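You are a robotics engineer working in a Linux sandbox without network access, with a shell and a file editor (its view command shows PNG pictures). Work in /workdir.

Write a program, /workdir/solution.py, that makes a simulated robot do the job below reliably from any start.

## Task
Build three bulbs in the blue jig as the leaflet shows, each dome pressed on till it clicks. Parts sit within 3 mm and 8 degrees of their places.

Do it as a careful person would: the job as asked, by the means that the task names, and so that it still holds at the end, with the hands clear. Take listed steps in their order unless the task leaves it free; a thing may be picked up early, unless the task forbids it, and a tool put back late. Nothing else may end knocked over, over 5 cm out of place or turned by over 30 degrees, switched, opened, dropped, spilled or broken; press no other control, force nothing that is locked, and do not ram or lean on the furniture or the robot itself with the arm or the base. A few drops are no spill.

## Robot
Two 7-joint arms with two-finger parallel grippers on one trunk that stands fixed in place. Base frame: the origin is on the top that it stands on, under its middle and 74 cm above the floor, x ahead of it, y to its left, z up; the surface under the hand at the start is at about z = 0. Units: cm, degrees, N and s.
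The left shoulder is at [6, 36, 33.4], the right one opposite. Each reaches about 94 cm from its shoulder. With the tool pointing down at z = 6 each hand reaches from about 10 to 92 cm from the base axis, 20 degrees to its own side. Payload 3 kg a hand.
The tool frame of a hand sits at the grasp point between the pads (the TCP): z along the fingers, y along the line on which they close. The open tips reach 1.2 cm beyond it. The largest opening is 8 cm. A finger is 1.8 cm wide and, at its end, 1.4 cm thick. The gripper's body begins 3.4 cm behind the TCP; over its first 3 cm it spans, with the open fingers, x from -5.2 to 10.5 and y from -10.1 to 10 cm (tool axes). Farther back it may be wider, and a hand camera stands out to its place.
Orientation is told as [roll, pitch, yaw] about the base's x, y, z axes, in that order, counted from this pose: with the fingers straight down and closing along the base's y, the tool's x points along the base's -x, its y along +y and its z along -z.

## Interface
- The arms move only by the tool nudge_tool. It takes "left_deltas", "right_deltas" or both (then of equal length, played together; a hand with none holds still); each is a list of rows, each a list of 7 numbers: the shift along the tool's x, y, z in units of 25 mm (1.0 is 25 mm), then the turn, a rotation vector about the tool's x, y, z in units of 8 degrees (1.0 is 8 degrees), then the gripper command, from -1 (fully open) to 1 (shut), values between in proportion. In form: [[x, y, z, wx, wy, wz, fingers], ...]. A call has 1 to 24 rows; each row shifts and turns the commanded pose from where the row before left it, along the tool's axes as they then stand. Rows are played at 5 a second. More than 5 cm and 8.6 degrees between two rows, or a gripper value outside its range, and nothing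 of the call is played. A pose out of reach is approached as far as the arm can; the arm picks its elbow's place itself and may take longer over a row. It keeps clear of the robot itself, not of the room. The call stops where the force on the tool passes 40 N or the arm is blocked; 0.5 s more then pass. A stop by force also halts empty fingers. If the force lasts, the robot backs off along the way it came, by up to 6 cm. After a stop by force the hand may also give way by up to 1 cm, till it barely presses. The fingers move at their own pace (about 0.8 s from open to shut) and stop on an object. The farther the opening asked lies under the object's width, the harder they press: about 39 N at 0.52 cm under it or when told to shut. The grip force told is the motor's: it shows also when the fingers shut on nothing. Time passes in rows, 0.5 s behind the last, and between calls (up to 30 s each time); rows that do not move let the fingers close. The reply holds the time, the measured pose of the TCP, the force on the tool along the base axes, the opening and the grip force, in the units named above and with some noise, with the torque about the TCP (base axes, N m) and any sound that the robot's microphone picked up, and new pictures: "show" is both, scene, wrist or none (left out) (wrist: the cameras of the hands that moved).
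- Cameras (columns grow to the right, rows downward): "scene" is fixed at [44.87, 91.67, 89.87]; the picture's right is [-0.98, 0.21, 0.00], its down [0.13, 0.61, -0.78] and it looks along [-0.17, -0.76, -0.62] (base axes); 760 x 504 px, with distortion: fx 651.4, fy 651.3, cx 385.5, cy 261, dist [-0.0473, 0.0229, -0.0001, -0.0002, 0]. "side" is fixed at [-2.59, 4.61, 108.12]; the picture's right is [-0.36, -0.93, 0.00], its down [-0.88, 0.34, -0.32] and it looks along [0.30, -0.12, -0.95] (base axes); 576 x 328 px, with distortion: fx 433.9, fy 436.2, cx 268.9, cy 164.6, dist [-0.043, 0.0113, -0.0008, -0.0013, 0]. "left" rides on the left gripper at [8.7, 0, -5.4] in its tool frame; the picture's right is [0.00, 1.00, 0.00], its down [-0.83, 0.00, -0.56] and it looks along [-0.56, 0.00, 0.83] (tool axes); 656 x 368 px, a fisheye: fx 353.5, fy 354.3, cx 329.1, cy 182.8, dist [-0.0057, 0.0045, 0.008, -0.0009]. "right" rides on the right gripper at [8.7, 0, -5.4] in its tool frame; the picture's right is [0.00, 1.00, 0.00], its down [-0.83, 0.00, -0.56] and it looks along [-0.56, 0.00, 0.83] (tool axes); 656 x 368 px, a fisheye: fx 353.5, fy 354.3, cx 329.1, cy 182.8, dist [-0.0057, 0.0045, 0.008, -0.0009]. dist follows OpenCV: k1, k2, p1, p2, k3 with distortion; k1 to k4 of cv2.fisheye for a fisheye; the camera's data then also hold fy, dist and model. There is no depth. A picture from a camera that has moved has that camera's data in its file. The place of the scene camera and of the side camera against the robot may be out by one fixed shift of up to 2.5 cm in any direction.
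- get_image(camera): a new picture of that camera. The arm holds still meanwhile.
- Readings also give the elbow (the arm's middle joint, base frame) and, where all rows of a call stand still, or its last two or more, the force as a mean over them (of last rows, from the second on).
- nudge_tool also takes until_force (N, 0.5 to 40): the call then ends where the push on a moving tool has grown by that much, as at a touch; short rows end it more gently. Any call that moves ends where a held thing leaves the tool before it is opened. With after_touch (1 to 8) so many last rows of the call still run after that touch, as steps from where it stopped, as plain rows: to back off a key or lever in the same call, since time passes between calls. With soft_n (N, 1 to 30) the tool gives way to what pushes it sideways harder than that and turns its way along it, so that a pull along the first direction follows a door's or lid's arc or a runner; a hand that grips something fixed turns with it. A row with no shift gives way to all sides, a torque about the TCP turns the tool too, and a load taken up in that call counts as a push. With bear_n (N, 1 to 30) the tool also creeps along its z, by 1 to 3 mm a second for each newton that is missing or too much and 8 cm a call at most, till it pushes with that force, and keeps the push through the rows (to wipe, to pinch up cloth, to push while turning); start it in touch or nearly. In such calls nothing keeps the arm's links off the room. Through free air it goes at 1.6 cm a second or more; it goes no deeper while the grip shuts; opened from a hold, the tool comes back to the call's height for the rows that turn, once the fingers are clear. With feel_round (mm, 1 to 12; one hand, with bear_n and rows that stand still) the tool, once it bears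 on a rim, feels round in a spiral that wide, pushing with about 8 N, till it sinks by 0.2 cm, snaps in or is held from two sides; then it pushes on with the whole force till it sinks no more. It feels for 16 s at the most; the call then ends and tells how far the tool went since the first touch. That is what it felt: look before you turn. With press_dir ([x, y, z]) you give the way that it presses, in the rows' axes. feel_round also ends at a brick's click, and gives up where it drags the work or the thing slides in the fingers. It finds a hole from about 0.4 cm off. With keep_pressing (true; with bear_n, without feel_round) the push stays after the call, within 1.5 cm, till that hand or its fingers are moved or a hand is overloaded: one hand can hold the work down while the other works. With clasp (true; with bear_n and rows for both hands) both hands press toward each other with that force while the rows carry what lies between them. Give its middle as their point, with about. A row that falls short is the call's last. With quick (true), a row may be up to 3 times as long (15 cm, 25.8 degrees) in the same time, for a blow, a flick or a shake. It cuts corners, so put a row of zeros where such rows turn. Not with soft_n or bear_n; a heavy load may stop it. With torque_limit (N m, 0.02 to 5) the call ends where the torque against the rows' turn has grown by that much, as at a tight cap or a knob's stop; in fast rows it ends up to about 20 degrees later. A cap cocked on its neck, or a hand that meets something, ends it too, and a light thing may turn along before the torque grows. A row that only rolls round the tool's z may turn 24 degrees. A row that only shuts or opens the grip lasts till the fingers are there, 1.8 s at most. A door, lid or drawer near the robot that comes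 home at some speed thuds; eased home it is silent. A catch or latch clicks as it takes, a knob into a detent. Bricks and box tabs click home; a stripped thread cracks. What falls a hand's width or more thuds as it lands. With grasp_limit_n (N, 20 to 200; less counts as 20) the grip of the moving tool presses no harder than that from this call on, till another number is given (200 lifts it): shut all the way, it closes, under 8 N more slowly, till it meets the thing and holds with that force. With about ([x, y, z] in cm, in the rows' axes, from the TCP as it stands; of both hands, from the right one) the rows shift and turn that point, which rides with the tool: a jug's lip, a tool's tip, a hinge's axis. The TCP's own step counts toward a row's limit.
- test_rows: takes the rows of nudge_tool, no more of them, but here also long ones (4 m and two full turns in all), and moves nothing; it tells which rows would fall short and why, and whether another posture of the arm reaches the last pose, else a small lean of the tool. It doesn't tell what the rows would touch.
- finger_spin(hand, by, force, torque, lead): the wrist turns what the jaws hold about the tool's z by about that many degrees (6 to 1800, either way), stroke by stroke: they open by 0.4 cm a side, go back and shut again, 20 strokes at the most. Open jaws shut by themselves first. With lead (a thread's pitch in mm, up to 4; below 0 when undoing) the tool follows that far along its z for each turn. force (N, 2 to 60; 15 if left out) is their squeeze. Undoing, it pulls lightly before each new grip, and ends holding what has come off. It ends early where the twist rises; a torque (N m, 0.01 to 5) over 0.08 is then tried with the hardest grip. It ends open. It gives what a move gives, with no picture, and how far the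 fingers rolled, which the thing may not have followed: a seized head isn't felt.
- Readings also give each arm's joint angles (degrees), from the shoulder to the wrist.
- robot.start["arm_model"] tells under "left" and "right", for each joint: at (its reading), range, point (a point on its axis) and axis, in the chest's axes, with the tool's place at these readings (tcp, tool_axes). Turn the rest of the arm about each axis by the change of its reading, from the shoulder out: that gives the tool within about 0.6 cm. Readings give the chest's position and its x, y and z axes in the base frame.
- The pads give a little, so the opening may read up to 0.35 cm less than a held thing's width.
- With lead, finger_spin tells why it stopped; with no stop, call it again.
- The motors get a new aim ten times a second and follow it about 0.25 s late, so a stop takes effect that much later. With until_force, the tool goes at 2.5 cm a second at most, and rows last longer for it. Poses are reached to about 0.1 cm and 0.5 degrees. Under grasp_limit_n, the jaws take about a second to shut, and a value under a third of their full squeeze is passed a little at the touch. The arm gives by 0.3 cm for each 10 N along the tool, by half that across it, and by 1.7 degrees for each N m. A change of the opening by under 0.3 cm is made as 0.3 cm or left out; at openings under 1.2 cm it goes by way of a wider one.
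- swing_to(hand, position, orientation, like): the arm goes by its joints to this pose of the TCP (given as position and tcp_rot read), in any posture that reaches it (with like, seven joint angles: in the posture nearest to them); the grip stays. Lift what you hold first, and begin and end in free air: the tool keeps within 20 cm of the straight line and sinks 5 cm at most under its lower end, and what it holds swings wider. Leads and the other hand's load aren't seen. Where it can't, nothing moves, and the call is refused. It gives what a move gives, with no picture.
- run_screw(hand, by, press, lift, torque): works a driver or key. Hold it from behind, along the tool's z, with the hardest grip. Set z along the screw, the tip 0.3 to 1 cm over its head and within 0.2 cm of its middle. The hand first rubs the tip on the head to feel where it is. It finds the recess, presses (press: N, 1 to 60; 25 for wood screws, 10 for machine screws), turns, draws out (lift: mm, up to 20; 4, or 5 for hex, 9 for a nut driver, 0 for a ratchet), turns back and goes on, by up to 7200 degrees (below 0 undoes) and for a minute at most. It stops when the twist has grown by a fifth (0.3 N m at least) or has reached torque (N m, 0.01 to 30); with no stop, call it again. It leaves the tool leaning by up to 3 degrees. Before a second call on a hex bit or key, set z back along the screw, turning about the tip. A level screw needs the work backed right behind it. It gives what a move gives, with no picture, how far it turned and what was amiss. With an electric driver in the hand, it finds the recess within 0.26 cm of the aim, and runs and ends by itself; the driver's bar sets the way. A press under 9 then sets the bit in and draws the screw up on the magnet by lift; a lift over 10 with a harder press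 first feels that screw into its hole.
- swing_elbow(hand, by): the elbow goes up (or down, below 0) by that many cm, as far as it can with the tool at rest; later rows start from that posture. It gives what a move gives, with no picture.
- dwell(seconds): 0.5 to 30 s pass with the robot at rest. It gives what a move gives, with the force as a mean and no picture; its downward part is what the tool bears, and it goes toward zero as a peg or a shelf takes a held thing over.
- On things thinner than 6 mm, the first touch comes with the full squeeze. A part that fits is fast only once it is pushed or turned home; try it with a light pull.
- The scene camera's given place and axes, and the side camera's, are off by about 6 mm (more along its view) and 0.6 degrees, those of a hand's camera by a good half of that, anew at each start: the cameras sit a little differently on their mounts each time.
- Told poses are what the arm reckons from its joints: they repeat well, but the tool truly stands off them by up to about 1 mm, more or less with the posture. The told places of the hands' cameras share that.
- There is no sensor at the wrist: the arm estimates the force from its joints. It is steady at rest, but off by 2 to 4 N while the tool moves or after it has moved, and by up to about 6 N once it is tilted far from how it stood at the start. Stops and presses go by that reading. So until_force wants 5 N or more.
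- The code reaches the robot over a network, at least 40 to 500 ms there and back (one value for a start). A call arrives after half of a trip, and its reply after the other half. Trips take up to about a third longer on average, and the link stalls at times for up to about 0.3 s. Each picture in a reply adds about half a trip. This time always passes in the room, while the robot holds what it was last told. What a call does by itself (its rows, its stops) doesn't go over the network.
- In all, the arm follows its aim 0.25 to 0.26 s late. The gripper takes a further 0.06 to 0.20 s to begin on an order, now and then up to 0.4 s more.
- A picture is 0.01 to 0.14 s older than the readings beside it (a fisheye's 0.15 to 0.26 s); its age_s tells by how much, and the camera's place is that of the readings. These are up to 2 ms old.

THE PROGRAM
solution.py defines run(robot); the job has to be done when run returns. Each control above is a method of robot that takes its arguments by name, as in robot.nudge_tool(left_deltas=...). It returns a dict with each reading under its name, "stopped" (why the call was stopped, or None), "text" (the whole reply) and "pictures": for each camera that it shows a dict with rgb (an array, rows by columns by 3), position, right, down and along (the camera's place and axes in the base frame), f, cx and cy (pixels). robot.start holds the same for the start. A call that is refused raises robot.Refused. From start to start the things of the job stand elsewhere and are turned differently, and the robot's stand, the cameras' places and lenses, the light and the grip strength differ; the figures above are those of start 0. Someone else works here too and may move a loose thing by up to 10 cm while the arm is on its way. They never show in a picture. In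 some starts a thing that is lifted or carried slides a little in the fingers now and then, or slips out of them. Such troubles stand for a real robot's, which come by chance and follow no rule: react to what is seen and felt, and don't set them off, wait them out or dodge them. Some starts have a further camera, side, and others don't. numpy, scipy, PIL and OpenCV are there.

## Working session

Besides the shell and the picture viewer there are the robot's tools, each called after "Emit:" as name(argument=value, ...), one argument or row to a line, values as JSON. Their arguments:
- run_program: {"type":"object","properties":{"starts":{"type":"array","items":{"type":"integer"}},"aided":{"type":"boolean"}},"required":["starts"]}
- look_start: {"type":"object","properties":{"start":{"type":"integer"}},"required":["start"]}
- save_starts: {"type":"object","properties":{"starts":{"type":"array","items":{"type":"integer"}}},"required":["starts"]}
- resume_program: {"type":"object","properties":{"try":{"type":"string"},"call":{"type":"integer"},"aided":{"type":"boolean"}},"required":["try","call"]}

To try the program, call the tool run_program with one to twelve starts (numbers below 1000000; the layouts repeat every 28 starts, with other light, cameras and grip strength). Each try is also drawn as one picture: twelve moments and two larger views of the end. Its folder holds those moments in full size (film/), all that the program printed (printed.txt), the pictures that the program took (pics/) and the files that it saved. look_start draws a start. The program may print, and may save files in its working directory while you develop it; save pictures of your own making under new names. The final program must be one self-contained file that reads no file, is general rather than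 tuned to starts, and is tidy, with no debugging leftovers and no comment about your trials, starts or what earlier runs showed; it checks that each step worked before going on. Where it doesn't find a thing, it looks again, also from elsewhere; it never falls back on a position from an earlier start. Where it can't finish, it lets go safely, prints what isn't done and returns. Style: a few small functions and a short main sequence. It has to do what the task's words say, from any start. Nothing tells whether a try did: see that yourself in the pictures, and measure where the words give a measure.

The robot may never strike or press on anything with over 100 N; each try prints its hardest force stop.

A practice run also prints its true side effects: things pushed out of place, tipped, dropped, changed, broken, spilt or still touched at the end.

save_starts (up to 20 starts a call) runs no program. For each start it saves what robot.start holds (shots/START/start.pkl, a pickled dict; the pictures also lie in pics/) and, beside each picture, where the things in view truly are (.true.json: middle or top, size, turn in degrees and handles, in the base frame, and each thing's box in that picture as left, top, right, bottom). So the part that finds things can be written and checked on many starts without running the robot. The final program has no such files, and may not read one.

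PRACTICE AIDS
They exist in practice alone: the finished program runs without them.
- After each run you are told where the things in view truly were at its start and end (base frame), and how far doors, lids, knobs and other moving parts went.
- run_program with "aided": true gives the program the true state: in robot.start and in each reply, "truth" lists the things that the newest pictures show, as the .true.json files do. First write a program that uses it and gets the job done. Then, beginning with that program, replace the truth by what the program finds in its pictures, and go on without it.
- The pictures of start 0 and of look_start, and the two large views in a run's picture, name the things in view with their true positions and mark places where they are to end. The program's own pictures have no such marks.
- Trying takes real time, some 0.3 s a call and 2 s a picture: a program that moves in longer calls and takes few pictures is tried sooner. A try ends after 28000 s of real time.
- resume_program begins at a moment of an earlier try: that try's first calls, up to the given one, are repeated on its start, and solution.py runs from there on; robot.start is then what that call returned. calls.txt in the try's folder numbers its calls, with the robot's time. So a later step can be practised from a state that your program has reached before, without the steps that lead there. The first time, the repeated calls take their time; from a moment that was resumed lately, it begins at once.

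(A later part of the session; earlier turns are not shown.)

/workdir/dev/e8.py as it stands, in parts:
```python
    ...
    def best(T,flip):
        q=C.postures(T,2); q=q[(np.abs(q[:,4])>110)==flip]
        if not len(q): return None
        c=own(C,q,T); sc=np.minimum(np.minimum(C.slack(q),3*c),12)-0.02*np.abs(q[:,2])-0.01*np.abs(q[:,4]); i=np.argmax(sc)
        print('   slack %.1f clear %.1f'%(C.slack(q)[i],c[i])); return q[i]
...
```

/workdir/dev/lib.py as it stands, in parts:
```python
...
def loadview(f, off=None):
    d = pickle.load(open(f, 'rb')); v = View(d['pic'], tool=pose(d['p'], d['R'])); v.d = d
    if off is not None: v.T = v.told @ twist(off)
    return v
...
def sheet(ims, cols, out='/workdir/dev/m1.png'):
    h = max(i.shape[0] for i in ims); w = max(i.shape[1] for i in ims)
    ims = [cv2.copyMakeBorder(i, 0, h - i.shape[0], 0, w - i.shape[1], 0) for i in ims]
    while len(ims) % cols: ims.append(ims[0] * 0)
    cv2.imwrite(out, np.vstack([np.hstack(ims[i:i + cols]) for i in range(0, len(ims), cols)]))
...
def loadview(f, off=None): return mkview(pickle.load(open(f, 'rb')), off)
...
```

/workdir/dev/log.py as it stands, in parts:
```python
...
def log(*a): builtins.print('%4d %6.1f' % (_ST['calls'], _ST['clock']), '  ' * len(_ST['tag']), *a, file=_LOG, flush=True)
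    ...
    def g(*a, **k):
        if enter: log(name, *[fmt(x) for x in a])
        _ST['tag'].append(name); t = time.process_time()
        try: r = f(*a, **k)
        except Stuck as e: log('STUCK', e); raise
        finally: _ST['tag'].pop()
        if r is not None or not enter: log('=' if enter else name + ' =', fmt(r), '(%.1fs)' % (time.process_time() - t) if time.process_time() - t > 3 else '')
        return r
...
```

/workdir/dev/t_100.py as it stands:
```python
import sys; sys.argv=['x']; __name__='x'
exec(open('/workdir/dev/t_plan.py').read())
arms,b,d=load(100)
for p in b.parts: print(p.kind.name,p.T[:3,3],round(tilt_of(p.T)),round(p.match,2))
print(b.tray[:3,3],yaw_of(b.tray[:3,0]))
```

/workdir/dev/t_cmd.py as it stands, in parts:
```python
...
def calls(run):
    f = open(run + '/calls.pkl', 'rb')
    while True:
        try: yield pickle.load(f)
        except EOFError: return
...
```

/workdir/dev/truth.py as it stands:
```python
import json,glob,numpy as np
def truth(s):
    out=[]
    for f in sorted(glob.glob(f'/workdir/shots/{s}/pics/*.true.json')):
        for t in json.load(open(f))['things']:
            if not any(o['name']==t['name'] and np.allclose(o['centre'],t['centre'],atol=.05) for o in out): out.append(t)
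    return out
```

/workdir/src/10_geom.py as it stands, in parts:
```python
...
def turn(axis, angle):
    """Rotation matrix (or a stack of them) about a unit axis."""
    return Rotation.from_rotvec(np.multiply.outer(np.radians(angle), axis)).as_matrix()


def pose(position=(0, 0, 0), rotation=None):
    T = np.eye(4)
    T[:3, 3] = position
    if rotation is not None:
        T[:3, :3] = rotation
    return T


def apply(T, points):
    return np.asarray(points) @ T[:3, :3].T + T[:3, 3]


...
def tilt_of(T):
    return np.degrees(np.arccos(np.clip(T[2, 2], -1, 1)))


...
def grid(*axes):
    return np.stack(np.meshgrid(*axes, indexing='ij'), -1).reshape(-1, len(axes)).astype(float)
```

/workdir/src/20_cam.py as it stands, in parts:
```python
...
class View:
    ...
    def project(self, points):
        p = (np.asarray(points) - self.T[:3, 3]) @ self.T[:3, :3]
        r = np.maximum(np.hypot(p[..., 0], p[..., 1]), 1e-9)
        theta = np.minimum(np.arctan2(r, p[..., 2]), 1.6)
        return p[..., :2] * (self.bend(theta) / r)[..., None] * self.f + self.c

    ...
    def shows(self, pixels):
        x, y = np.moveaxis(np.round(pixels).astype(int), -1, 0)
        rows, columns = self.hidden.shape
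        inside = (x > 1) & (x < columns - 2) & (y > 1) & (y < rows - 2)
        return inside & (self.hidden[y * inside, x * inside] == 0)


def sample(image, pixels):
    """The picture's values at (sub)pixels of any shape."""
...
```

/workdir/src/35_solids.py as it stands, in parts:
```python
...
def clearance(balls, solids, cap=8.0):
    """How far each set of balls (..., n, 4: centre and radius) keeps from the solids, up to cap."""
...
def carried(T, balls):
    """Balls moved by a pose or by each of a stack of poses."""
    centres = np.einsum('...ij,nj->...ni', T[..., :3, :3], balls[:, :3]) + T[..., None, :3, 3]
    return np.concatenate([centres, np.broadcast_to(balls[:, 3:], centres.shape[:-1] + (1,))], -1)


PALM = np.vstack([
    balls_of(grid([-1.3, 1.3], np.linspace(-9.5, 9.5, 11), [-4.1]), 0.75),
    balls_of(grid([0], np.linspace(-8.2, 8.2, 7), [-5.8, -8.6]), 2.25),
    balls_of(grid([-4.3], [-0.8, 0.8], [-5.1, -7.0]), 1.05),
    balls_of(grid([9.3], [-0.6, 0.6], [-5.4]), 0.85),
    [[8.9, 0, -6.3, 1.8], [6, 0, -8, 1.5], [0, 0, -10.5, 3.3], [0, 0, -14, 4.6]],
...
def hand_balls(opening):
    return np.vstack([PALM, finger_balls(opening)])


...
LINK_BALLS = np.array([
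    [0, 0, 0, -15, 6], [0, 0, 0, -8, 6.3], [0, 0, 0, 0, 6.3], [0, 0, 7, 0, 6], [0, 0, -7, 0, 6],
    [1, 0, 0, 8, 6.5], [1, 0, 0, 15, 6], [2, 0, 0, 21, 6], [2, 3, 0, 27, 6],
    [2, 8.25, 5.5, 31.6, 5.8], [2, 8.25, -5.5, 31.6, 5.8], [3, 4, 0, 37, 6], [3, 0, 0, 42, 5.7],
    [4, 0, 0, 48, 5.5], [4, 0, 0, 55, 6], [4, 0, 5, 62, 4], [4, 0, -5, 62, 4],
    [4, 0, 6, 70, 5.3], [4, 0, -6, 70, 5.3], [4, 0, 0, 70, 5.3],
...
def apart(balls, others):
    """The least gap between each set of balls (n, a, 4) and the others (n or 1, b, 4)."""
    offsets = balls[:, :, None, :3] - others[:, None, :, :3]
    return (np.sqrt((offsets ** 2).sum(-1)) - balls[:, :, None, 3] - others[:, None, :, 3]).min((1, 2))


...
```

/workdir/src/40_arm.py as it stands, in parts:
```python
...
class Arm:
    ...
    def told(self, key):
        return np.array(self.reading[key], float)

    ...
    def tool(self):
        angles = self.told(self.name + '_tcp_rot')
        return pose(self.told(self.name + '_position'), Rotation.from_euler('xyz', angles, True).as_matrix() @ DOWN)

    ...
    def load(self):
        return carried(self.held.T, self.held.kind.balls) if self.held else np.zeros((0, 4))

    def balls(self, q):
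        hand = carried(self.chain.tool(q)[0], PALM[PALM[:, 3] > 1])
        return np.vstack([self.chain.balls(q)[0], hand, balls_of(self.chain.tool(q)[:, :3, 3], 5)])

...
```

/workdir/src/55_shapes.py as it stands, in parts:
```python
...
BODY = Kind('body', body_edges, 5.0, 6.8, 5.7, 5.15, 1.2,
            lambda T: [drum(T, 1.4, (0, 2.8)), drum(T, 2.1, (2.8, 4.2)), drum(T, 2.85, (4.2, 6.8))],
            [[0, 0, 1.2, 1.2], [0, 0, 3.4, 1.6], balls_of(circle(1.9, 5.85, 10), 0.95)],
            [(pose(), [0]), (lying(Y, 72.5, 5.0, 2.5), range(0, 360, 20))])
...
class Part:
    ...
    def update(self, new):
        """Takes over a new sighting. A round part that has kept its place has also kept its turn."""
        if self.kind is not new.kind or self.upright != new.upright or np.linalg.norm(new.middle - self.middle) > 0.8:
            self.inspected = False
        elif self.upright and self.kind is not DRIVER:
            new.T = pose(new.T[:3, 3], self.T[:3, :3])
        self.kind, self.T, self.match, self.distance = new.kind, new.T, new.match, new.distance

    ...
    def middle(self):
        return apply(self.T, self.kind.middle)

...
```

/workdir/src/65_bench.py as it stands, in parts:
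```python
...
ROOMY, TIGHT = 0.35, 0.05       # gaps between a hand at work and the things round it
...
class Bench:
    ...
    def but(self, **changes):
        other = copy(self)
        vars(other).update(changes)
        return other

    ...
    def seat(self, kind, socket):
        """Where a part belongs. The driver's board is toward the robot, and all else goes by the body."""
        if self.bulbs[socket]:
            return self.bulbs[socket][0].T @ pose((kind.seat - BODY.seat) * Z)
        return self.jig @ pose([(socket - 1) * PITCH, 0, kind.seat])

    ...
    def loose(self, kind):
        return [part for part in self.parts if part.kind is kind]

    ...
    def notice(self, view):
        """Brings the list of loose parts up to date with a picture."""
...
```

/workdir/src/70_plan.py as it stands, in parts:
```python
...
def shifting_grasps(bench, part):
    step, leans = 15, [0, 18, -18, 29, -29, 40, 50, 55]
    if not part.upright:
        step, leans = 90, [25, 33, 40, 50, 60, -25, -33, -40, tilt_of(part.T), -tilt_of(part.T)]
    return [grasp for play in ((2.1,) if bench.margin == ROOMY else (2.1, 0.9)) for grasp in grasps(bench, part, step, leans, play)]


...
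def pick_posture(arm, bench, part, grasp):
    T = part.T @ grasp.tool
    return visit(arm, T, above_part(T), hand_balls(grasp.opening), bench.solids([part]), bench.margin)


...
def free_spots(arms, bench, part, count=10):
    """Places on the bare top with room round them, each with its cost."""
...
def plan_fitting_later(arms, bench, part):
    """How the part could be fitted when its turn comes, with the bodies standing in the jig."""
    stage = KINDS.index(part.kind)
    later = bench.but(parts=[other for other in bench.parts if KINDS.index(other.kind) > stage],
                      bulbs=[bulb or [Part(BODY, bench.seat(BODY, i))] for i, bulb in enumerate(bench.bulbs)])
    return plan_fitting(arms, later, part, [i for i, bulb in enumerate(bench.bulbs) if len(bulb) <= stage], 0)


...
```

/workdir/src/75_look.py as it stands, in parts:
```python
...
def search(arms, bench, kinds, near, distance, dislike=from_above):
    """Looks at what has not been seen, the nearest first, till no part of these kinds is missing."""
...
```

```bash
cd /workdir && awk '$1>=117 && $1<=124' runs/021_start100/log.txt | cut -c1-150; cat >> dev/t_100.py <<'EOF'
for f in sorted(glob.glob('/workdir/runs/021_start100/v*.pkl'))[16:]:
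    v=loadview(f); v.T=v.told@v.d['mount']
    if v.d['tag'].endswith('inspect') or 'search' in v.d['tag']:
        b.notice(v); print(f[-7:],[(p.T[:3,3].round(1),round(tilt_of(p.T)),round(p.match,2)) for p in b.loose(BODY)])
ly=[p for p in b.loose(BODY) if not p.upright]
b.parts=[p for p in b.parts if p.kind is not BODY]+ly
b.parts=[p for p in b.parts if np.linalg.norm(p.middle[:2]-[24.4,-62])>2 and np.linalg.norm(p.middle[:2]-[32.5,-16])>2]
b.bulbs=[[Part(BODY,b.seat(BODY,0))],[Part(BODY,b.seat(BODY,1))],[]]
print([(p.kind.name,p.middle.round(0)) for p in b.parts])
for part in ly:
    for m in (ROOMY,TIGHT):
        bb=b.but(margin=m)
        for a in arms:
            gs=shifting_grasps(bb,part); print(a.name,len(gs),[(round(180-tilt_of(part.T@g.tool)),round(tilt_of(g.tool)),round(pick_posture(a,bb,part,g)[1],1)) for g in gs])
print(plan_fitting_later(arms,b.but(parts=[]),Part(BODY,pose([40,-75,0]))))
for spot,c in free_spots(arms,b,ly[0]): print(spot,c,[bool(plan_fitting_later(arms,b,Part(BODY,pose(spot,turn(Z,a))))) for a in (0,45,90)])
EOF
python3 dev/t_100.py | tail -32 | cut -c1-400
```

```text
 117  200.3    pic 21 l T[ 33.11 -32.76  12.03][-5.5 34.  17.7]
 117  200.3    pocket_turn = 1.00 
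 117  200.3  inspect   <body [ 41.21 -26.15  -0.03] yaw0 tilt0.0 m0.90 d44>
 120  203.5    pic 22 l T[ 44.82 -24.02  11.83][-8.8 33.2 28.6]
 120  203.5  inspect   <body [  3.67 -17.11  -0.01] yaw0 tilt0.0 m0.74 d46>
 124  212.6    pic 23 l T[  7.32 -15.09  11.82][-8.2 33.3 26.8]
 124  212.6    pocket_turn = -53.00 
 124  212.6  pick  <plan right <body [  3.81 -17.28  -0.04] yaw-53 tilt0.0 m0.96 d21> cost9.1 sock2 goal[ 29.14 -51.76   1.2 ] g[-14.  14.  89.]>
plate [ 24.36 -61.93  -0.01] 0 1.0
plate [ 41.92 -44.7    0.  ] 0 1.0
body [ 41.21 -26.15  -0.03] 0 0.9
body [ 33.61 -36.81  -0.03] 0 0.9
driver [ 32.56 -16.11   0.6 ] 0 0.95
driver [ 53.   -10.64   0.  ] 0 0.98
dome [  9.59 -54.32   0.  ] 0 1.0
driver [ 17.27 -31.49   0.  ] 0 0.92
body [  3.67 -17.11  -0.01] 0 0.74
[ 29. -14.   0.] -89.99999999999999
018.pkl [(array([ 41.2, -26.2,  -0. ]), 0, np.float64(0.9)), (array([ 33.8, -36.9,  -0. ]), 0, np.float64(0.98)), (array([  3.7, -17.1,  -0. ]), 0, np.float64(0.74))]
022.pkl [(array([ 33.8, -36.9,  -0. ]), 0, np.float64(0.98)), (array([  3.7, -17.1,  -0. ]), 0, np.float64(0.74)), (array([ 40.4, -14.1,   0.9]), 72, np.float64(0.88))]
023.pkl [(array([ 33.8, -36.9,  -0. ]), 0, np.float64(0.98)), (array([  3.8, -17.3,  -0. ]), 0, np.float64(0.96)), (array([ 40.4, -14.1,   0.9]), 72, np.float64(0.88))]
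026.pkl [(array([ 33.8, -36.9,  -0. ]), 0, np.float64(0.98)), (array([  3.8, -17.3,  -0. ]), 0, np.float64(0.96)), (array([ 40.4, -14.1,   0.9]), 72, np.float64(0.88)), (array([ 36. , -79. ,  -0.1]), 0, np.float64(0.93))]
030.pkl [(array([ 33.8, -36.9,  -0. ]), 0, np.float64(0.98)), (array([  3.8, -17.3,  -0. ]), 0, np.float64(0.96)), (array([ 40.3, -14. ,   0.8]), 72, np.float64(0.8)), (array([ 36. , -79. ,  -0.1]), 0, np.float64(0.93))]
033.pkl [(array([ 33.8, -36.9,  -0. ]), 0, np.float64(0.98)), (array([  3.8, -17.3,  -0. ]), 0, np.float64(0.96)), (array([ 40.3, -14. ,   0.8]), 72, np.float64(0.8)), (array([ 36. , -79. ,  -0.1]), 0, np.float64(0.93))]
[('dome', array([ 43., -68.,   1.])), ('dome', array([ 21., -89.,   1.])), ('plate', array([ 23., -78.,   0.])), ('plate', array([ 42., -45.,   0.])), ('driver', array([ 53., -11.,   2.])), ('dome', array([ 10., -54.,   1.])), ('driver', array([ 17., -31.,   2.])), ('body', array([ 39., -19.,   2.]))]
left 10 [(47, 155, inf), (39, 147, inf), (32, 140, inf), (0, 108, inf), (47, 155, inf), (39, 147, inf), (32, 140, inf), (22, 130, inf), (12, 120, inf), (0, 108, inf)]
right 10 [(47, 155, inf), (39, 147, inf), (32, 140, inf), (0, 108, inf), (47, 155, inf), (39, 147, inf), (32, 140, inf), (22, 130, inf), (12, 120, inf), (0, 108, inf)]
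left 20 [(47, 155, inf), (39, 147, inf), (32, 140, inf), (0, 108, inf), (47, 155, inf), (39, 147, inf), (32, 140, inf), (22, 130, inf), (12, 120, inf), (0, 108, inf), (47, 155, inf), (39, 147, inf), (32, 140, inf), (0, 108, inf), (47, 155, inf), (39, 147, inf), (32, 140, inf), (22, 130, inf), (12, 120, inf), (0, 108, inf)]
right 20 [(47, 155, inf), (39, 147, inf), (32, 140, inf), (0, 108, inf), (47, 155, inf), (39, 147, inf), (32, 140, inf), (22, 130, inf), (12, 120, inf), (0, 108, inf), (47, 155, inf), (39, 147, inf), (32, 140, inf), (0, 108, inf), (47, 155, inf), (39, 147, inf), (32, 140, inf), (22, 130, inf), (12, 120, inf), (0, 108, inf)]
<x.Plan object at 0x7f8b94c241a0>
[46.   -2.96  0.  ] 0.5767467102937486 [True, True, True]
[ 12.   -12.96   0.  ] 0.9473941315942842 [True, True, True]
[46.    5.04  0.  ] 1.2607448955445149 [True, True, True]
[ 36.   -78.96   0.  ] 1.534072448708035 [True, True, True]
[16.    7.04  0.  ] 1.6774558646662396 [True, True, True]
[ 44.   -10.96   0.  ] 1.6776713963788004 [True, True, True]
[ 44.   -80.96   0.  ] 1.9104165142861793 [True, True, True]
[ 30.   -66.96   0.  ] 1.9686832749352168 [True, True, True]
[ 34.   -86.96   0.  ] 2.024055046464485 [True, True, True]
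[ 12.   -70.96   0.  ] 2.3016958308391855 [True, True, True]
```

```bash
cd /workdir && cat > dev/t_tray.py <<'EOF'
exec(open('/workdir/dev/lib.py').read())
ims=[]
for run in ('021_start100','021_start84','021_start94','021_start106'):
    d=pickle.load(open(f'/workdir/runs/{run}/bench.pkl','rb')); tray=d['tray']; best=[]
    for f in sorted(glob.glob(f'/workdir/runs/{run}/v*.pkl')):
        v=loadview(f); v.T=v.told@v.d['mount']
        c=apply(tray,grid([-11,11],[-7,7],[0.6]))
        if v.shows(v.project(c)).sum()>=3: best.append((np.linalg.norm(v.eye-tray[:3,3]),f,v))
    _,f,v=min(best,key=lambda b:b[0]); print(f,v.eye)
    P=apply(tray,grid(np.arange(-9,9,.04),np.arange(-13,13,.04),[0.6])[:,[1,0,2]]).reshape(450,650,3)
    ims.append(np.clip(sample(v.rgb,v.project(P))[...,::-1]*2.2,0,255).astype(np.uint8))
sheet(ims,2)
EOF
python3 dev/t_tray.py
```

```text
/workdir/runs/021_start100/v030.pkl [ 33.31 -24.51  20.32]
/workdir/runs/021_start84/v036.pkl [34.15 16.75 15.53]
/workdir/runs/021_start94/v035.pkl [36.71 29.89 15.91]
/workdir/runs/021_start106/v028.pkl [35.89  6.86 21.19]
```

View /workdir/dev/m1.png

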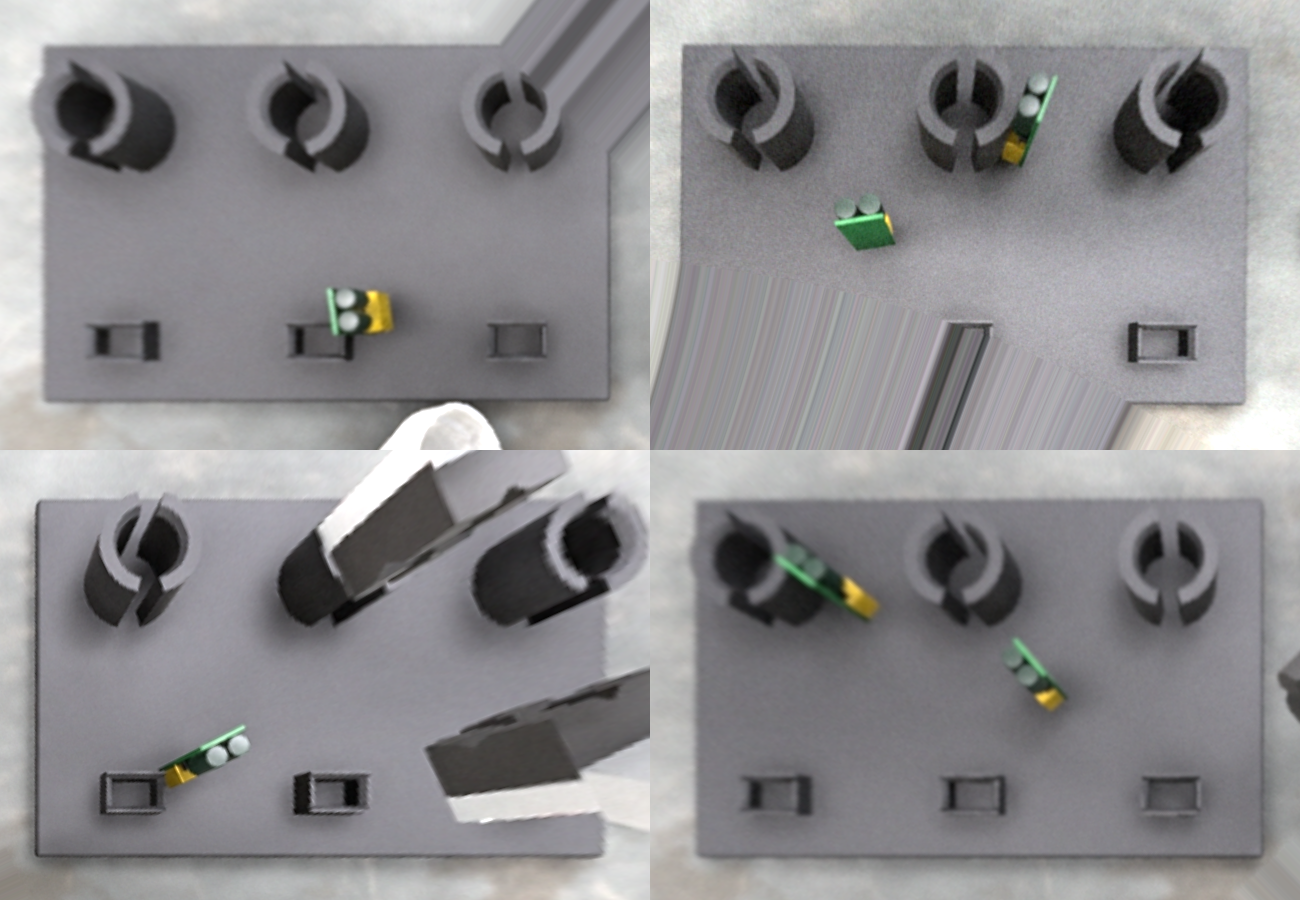

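```bash
cd /workdir && for x in "84 221 245" "106 370 395" "109 345 362" "94 282 292" "106 426 440"; do set -- $x; echo "== $x"; awk -v a=$2 -v b=$3 '$1>=a && $1<=b' runs/021_start$1/log.txt | grep -E "REFUSED|STUCK|pick " | sed -E 's/REFUSED swing_to//; s/other.*//; s/\.[0-9]+//g; s/ +/ /g' | cut -c1-200; done; awk '$1>=430 && $1<=437' runs/021_start106/trace.txt | cut -c1-170
```

```text
== 84 221 245
 221 406 pick <plan right <driver [29 19 0 ] yaw81 tilt0 m0 d23> cost6 sock1 goal[ 29 -13 4. ] g[0. 0. 0.]>
 230 423 right from T[62 10 54][-49 -31 148] [ -2. 14 49 89 -37 45 -96] to [ 29 -13 13 ] [ -67 51 96 163 -70 54 -179] 
 231 426 right from T[51 -4 19][ 11 -6 -148] [ -34 32. 72 126 -53 49 -138] to [ 29 -13 13 ] [ -67 51 96 163 -70 54 -179] 
 232 427 right from T[40 -9 13][ -0 -3 -119] [ -51. 41. 84 145. -62 51 -159] to [ 29 -13 13 ] [ -67 51 96 163 -70 54 -179] 
 233 429 right from T[ 34 -11 13][ -1 -1 -103] [ -59 46 90 154 -66 53 -169] to [ 29 -13 13 ] [ -67 51 96 163 -70 54 -179] 
== 106 370 395
 370 612 pick <plan right <dome [ 33 -43 0] yaw-0 tilt0 m1 d23> cost8 sock1 goal[ 29 -13 7] g[0. 0. 0.]>
 379 629 right from T[ 33 -43 10][ 0 0 -0. ] [ 41 23 -69 150 -131 -30 109] to [ 36 -38 19] [ 41 -9 -63 147 -157 -31. 117. ] 
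 381 633 right from T[ 36 -38 19][ 12 -16 22] [ 35 -7 -58 148. -155 -31 114] to [ 53 -41 32] [-80 3 99 135 -74 89 20] 
 381 633 right from T[ 36 -38 19][ 12 -16 22] [ 35 -7 -58 148. -155 -31 114] to [ 59 -40 25] [ -22 -2 20 141 -114 28 67] 
 384 641 right from T[ 53 -41 32 ][-75 12 27] [-77 4 96 135 -75. 90 21. ] to [ 29 -13 13 ] [-67 53 96 163 -71 57 32] 
 385 643 right from T[ 45 -28 17][-39 4 47] [-72 28 96 149. -72 73 26] to [ 29 -13 13 ] [-67 53 96 163 -71 57 32] 
 386 644 right from T[ 38 -20 13][-20. 1 54] [-70 39 96 156 -71 64. 28] to [ 29 -13 13 ] [-67 53 96 163 -71 57 32] 
 387 646 right from T[ 33 -16 13][-10 0 57] [-69 45 97 159 -71 59 30] to [ 29 -13 13 ] [-67 53 96 163 -71 57 32] 
== 109 345 362
 345 534 pick <plan right <plate [ 46 -47 -0. ] yaw0 tilt0 m1 d20> cost4 sock1 goal[ 29 -13 7 ] g[ 0. 0. -15.]>
 355 553 right from T[34 7. 25][-0. -0 41] [-29 42. 93 127 -47 65 48] to [ 29 -13 11 ] [-64 48 91 162 -73 51 51] 
 356 554 right from T[34 -4 16][-2 -0 40] [-47 42 92 145 -58 56. 48] to [ 29 -13 11 ] [-64 48 91 162 -73 51 51] 
 357 555 right from T[32 -9 13][-1 -0. 41. ] [-56 43 92. 154 -65 52. 49] to [ 29 -13 11 ] [-64 48 91 162 -73 51 51] 
 360 560 STUCK the right arm was stopped on its way
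 360 560 STUCK the right arm was stopped on its way
== 94 282 292
 282 487 pick <plan right <plate [ 16 -43 -0. ] yaw0 tilt0 m1 d22> cost11 sockNone goal[ 46. -55. 0.] g[ 13. 49. -28.]>
 283 491 right from T[ 21 -47 10][ 14 44 -34] [-130 27 85 159 -26 71 23] to [ 16 -43 10] [-139 67 80 163 -54 99 47 ] 
 284 493 right from T[ 18 -45 10][ 16 49 -30] [-134 45 83 162. -39. 83 34] to [ 16 -43 10] [-139 67 80 163 -54 99 47 ] 
 285 494 right from T[ 17 -44 10][ 15 50. -28] [-136 53 82 163 -45. 89 38] to [ 16 -43 10] [-139 67 80 163 -54 99 47 ] 
 286 495 right from T[ 17 -44 10][ 14 49 -28] [-137 56 81 163 -48. 91 41] to [ 16 -43 10] [-139 67 80 163 -54 99 47 ] 
 286 495 STUCK the right arm finds no way
 292 504 pick <plan right <plate [ 16 -43 -0. ] yaw0 tilt0 m1 d22> cost13 sockNone goal[ 46. -55. 0.] g[ 26. 45. -56.]>
== 106 426 440
 426 710 pick <plan right <dome [ 3 -51 0] yaw-0 tilt0 m1 d23> cost10 sock2 goal[ 29 -21 7] g[ 7. -17. 45.]>
 433 724 STUCK the right hand didn't get to its place
 440 735 pick <plan right <dome [ 3 -51 0] yaw-0 tilt0 m1 d23> cost12 sock2 goal[ 29 -21 7] g[ 19. -11. 119.]>
 430  721.1 pick r dwell  T[  3.92 -51.06  10.3 ][  7.  -17.2  44.7] w7.99 F [-1. -1.  0.]   
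 431  721.1 pick r get_i  T[  3.92 -51.06  10.3 ][  7.  -17.2  44.7] w7.99 F [-1. -1.  0.]   
 432  722.4 pick r nudge n1 g8.00  T[  3.92 -51.06  10.3 ][  7.  -17.2  44.7] w7.99 F [-1. -1.  0.]   
 433  724.0 pick r nudge n9 g8.00 until=8 T[  3.94 -51.02   8.18][  7.1 -17.3  44.7] w7.99 F [0. 0. 3.]   
 434  725.0 recover l nudge n1 g0.00 grasp=25 T[15.86 92.05 54.41][ 13.7 -16.7  79.1] w0.00 F [-2.  1. -0.]   
 435  725.9 recover r nudge n1 g8.00 grasp=25 T[  3.94 -51.02   8.2 ][  7.  -17.2  44.7] w7.99 F [0. 0. 3.]   
 436  727.0 recover r nudge n2 g8.00  T[  3.9  -51.07  10.82][  7.  -17.2  44.6] w7.99 F [-0. -0. -0.]   
 437  729.8 inspect r swing off3 T[  1.33 -60.34  18.07][-14.   -2.9  29.6] w7.99 F [-0. -0.  0.] [-108.  -13.   -9.  159. -160.  -27.   16.]  
```

```bash
cd /workdir && cat > dev/t_q4.py <<'EOF'
import sys; sys.argv=['x']; __name__='x'
exec(open('/workdir/dev/t_plan.py').read())
arms,b,d=load(100); print(arms[0].chain.low,arms[0].chain.high)
rows=[]
for run in sorted(glob.glob('/workdir/runs/02*_*')):
    if not os.path.exists(run+'/calls.pkl'): continue
    f=open(run+'/calls.pkl','rb')
    while True:
        try: c,a,r=pickle.load(f)
        except EOFError: break
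        if c=='swing_to':
            h=a['hand']; q=np.array(r[h+'_joint angles'])
            if q[3]>159.5: rows.append((h,q,np.array(a['like'])))
def info(h,q):
    a=arms[h=='right']; links=a.chain.balls(q); hand=hand_balls(4)
    fore=np.concatenate([links[:,LINK_BALLS[:,0]>=4],carried(a.chain.tool(q),hand)],1); bulky=fore[:,fore[0,:,3]>1]
    return 'self %.1f keep %.1f'%(apart(bulky,links[:,LINK_BALLS[:,0]<=1])[0],clearance(fore,a.keep_out)[0])
rows.sort(key=lambda r:-r[1][3])
for h,q,l in rows[:22]: print(h[0],q.round().astype(int),'%.1f like %.1f'%(q[3],l[3]),info(h,q))
print(len(rows))
for q in ([-67,51,96,163,-70,54,-179],[-64,48,91,162,-73,51,51],[-139,67,80,163,-54,99,47]): print(q,info('right',np.array(q,float)))
EOF
python3 dev/t_q4.py
```

```text
[-164.  -99. -164.    6. -164.  -33. -209.] [164.  99. 164. 174. 164. 179. 119.]
r [-19  -8 -41 170 -19  16   3] 170.3 like 170.3 self 7.3 keep 8.0
r [  21  -10   58  170   30   18 -107] 170.0 like 169.9 self 5.8 keep 8.0
r [-60  -6  40 169  14  16 -33] 168.8 like 168.7 self 8.0 keep 8.0
r [ 87 -59 -40 168 -38  64 -52] 168.5 like 168.0 self 7.7 keep 8.0
r [ 86 -58 -39 168 -37  63 -53] 168.2 like 168.0 self 8.1 keep 8.0
r [ 14 -49 -16 168 156 -27  62] 168.0 like 168.0 self 3.3 keep 8.0
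r [ 26 -50  -9 168 158 -27  65] 168.0 like 168.0 self 3.4 keep 8.0
r [ 11 -48 -16 168 157 -27  60] 167.9 like 168.0 self 3.4 keep 8.0
r [ -8 -26  69 166  48  33  62] 166.1 like 166.0 self 4.9 keep 8.0
r [ -9 -26  70 166  48  34  61] 165.8 like 165.7 self 5.0 keep 8.0
r [ -9 -25  69 166  48  33  61] 165.7 like 165.8 self 5.1 keep 8.0
r [ -8 -25  69 166  47  33  62] 165.6 like 165.5 self 5.3 keep 8.0
r [ -9 -25  70 166  48  33  62] 165.6 like 165.6 self 5.2 keep 8.0
r [-124  -52   96  166   51   91  -34] 165.6 like 165.3 self 3.7 keep 1.8
r [ 99 -26 -71 165 -49  34 -61] 165.4 like 165.1 self 5.1 keep 8.0
r [-17 -33  76 165  57  39  96] 165.2 like 164.9 self 4.3 keep 8.0
r [-73  34 104 165 -58  40  -2] 164.9 like 165.1 self 4.3 keep 8.0
r [108 -37 -77 165 -60  43  40] 164.6 like 164.1 self 4.3 keep 8.0
r [  20  -40   -7  164 -159  -27 -183] 164.1 like 164.2 self 7.8 keep 8.0
r [-12  -1   5 164   0  17   7] 163.9 like 163.7 self 9.4 keep 8.0
r [ 68  71 -80 164  55 100 -51] 163.9 like 163.6 self 4.3 keep 1.8
r [-138   57   82  164  -48   92   42] 163.7 like 163.5 self 4.9 keep 2.6
74
[-67, 51, 96, 163, -70, 54, -179] self 4.2 keep 8.0
[-64, 48, 91, 162, -73, 51, 51] self 4.5 keep 8.0
[-139, 67, 80, 163, -54, 99, 47] self 4.9 keep 2.2
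```

```bash
cd /workdir && cat > dev/t_q5.py <<'EOF'
import sys,re; sys.argv=['x']; __name__='x'
exec(open('/workdir/dev/t_plan.py').read())
arms,b,d=load(100)
acc=[];ref=[]
for run in sorted(glob.glob('/workdir/runs/0[12]*_*')):
    if os.path.exists(run+'/calls.pkl'):
        f=open(run+'/calls.pkl','rb')
        while True:
            try: c,a,r=pickle.load(f)
            except EOFError: break
            if c=='swing_to' and not r['stopped']: h=a['hand']; acc.append((h,np.array(r[h+'_joint angles'])))
    if os.path.exists(run+'/log.txt'):
        for l in open(run+'/log.txt'):
            m=re.search(r'REFUSED swing_to (\w+) from T\[[^\]]*\]\[[^\]]*\] \[([^\]]*)\] to \[[^\]]*\] \[([^\]]*)\]',l)
            if m:
                a,q=np.array(m[2].split(),float),np.array(m[3].split(),float)
                if np.abs(a-q).max()<13: ref.append((m[1],q))
def info(h,q):
    a=arms[h=='right']; links=a.chain.balls(q)[0]; al=np.vstack([links,carried(a.chain.tool(q)[0],PALM)])
    i0=np.flatnonzero(LINK_BALLS[:,0]<=1); i1=np.arange(13,len(al))
    D=np.linalg.norm(al[i1,None,:3]-al[i0,:3],axis=2)-al[i1,None,3]-al[i0,3]
    i,j=np.unravel_index(D.argmin(),D.shape); return D.min(),int(i1[i]),int(i0[j])
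print('refused')
for h,q in ref: print(h[0],q.round().astype(int),'%.1f %d %d'%info(h,q))
print('accepted',len(acc)); seen=set()
for (s,i,j),h,q in sorted(((info(h,q),h,q) for h,q in acc),key=lambda x:x[0]):
    key=tuple((q[1:6]/8).round())
    if s<5.6 and key not in seen: seen.add(key); print(h[0],q.round().astype(int),'%.1f %d %d'%(s,i,j))
EOF
python3 dev/t_q5.py
```

```text
refused
r [-68  54  97 163 -72  57  32] 4.2 15 3
r [-64  49  91 163 -74  51  52] 4.2 15 3
r [ -67   51   97  163  -71   55 -180] 4.2 15 3
r [-140   67   80  164  -54   99   47] 4.5 15 3
r [ 72  72 -89 165  47 104 -51] 2.6 64 4
accepted 1665
r [-146   52   95  166  -40   93   37] 2.6 64 3
r [-74   8  85 162 154 -19 -84] 2.9 20 3
r [ 14 -49 -16 168 156 -27  62] 3.3 69 4
l [ -71   10   86  162  149  -20 -157] 3.3 20 4
r [ 26 -50  -9 168 158 -27  65] 3.4 69 4
r [  85   14 -101  157 -149  -29   46] 3.4 69 4
l [ -69    8   82  161  154  -20 -138] 3.5 20 4
r [ -26    9   19  160  160  -29 -183] 3.6 64 0
r [-124  -52   96  166   51   91  -34] 3.7 16 3
l [-109   12  121  160  157  -27 -168] 4.1 21 4
r [-20 -39  79 164  62  45  94] 4.2 16 3
r [-17 -33  76 165  57  39  96] 4.3 16 3
r [-73  34 104 165 -58  40  -2] 4.3 15 3
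r [108 -37 -77 165 -60  43  40] 4.3 15 4
r [ 68  71 -80 164  55 100 -51] 4.3 16 4
r [-139   64   81  164  -53   96   45] 4.3 15 3
l [-20  85 106 163 -73  91  23] 4.8 16 4
r [-110   12  113  156  157  -27  -97] 4.8 68 3
r [ -69   10   77  160  151  -21 -129] 4.8 20 3
r [-138   57   82  164  -48   92   42] 4.9 15 3
r [ -8 -26  69 166  48  33  62] 4.9 16 3
r [-124  -50   89  161   71   98   -4] 5.0 16 3
r [ 99 -26 -70 166 -49  34 -61] 5.1 15 4
r [-74  54  93 162 -62  71  34] 5.1 15 3
r [-102   14   92  155  150  -29  -74] 5.2 68 3
l [-37  83 104 161 -75  88   5] 5.5 16 4
r [  70   11    5  156 -159  -29 -162] 5.5 33 0
```

```bash
cd /workdir && cat > dev/t_short.py <<'EOF'
import sys,re; runs=sys.argv[1]; sys.argv=['x']; __name__='x'
exec(open('/workdir/dev/t_plan.py').read())
arms,b,d=load(100)
for run in sorted(glob.glob(f'/workdir/runs/{runs}_*')):
    f=open(run+'/calls.pkl','rb'); n=0
    while True:
        try: c,a,r=pickle.load(f)
        except EOFError: break
        n+=1
        ks=[k for k in r if 'reach' in k or 'short' in k]
        if ks:
            h='left' if 'left_deltas' in a else 'right'; arm=arms[h=='right']; arm.reading.update(r)
            q=arm.joints; links=arm.chain.balls(q)[0]; al=np.vstack([links[13:],carried(arm.tool,hand_balls(arm.width))])
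            k=clearance(al[:,None],arm.keep_out); i=k.argmin()
            print(run[-3:],n,h[0],q.round(),arm.tool[:3,3].round(1),'keep %.1f ball %d z%.0f'%(k[i],i,al[i,2]),'self %.1f'%apart(al[al[:,3]>1][None],links[None,LINK_BALLS[:,0]<=1])[0],[(k,str(r[k])[:110]) for k in ks])
EOF
python3 dev/t_short.py 021 | cut -c1-330
```

```text
100 139 r [  47.    6.   31.  157. -164.  -33. -154.] [  3.6 -17.2  13. ] keep 1.5 ball 20 z17 self 5.6 [('right hand out of reach, approached as far as the arm can', 'row 3 (row 3: joint 5, 6 at its end (1 is at the shoulder); short by 1.6 cm and 0.0 degrees)')]
106 433 r [ -96.   14.  -21.  160. -156.  -26.   -6.] [  3.9 -51.    8.2] keep 1.4 ball 59 z8 self 6.3 [('right hand out of reach, approached as far as the arm can', "row 3 (row 3: the arm would meet the robot's body; short by 0.7 cm and 0.0 degrees)")]
```

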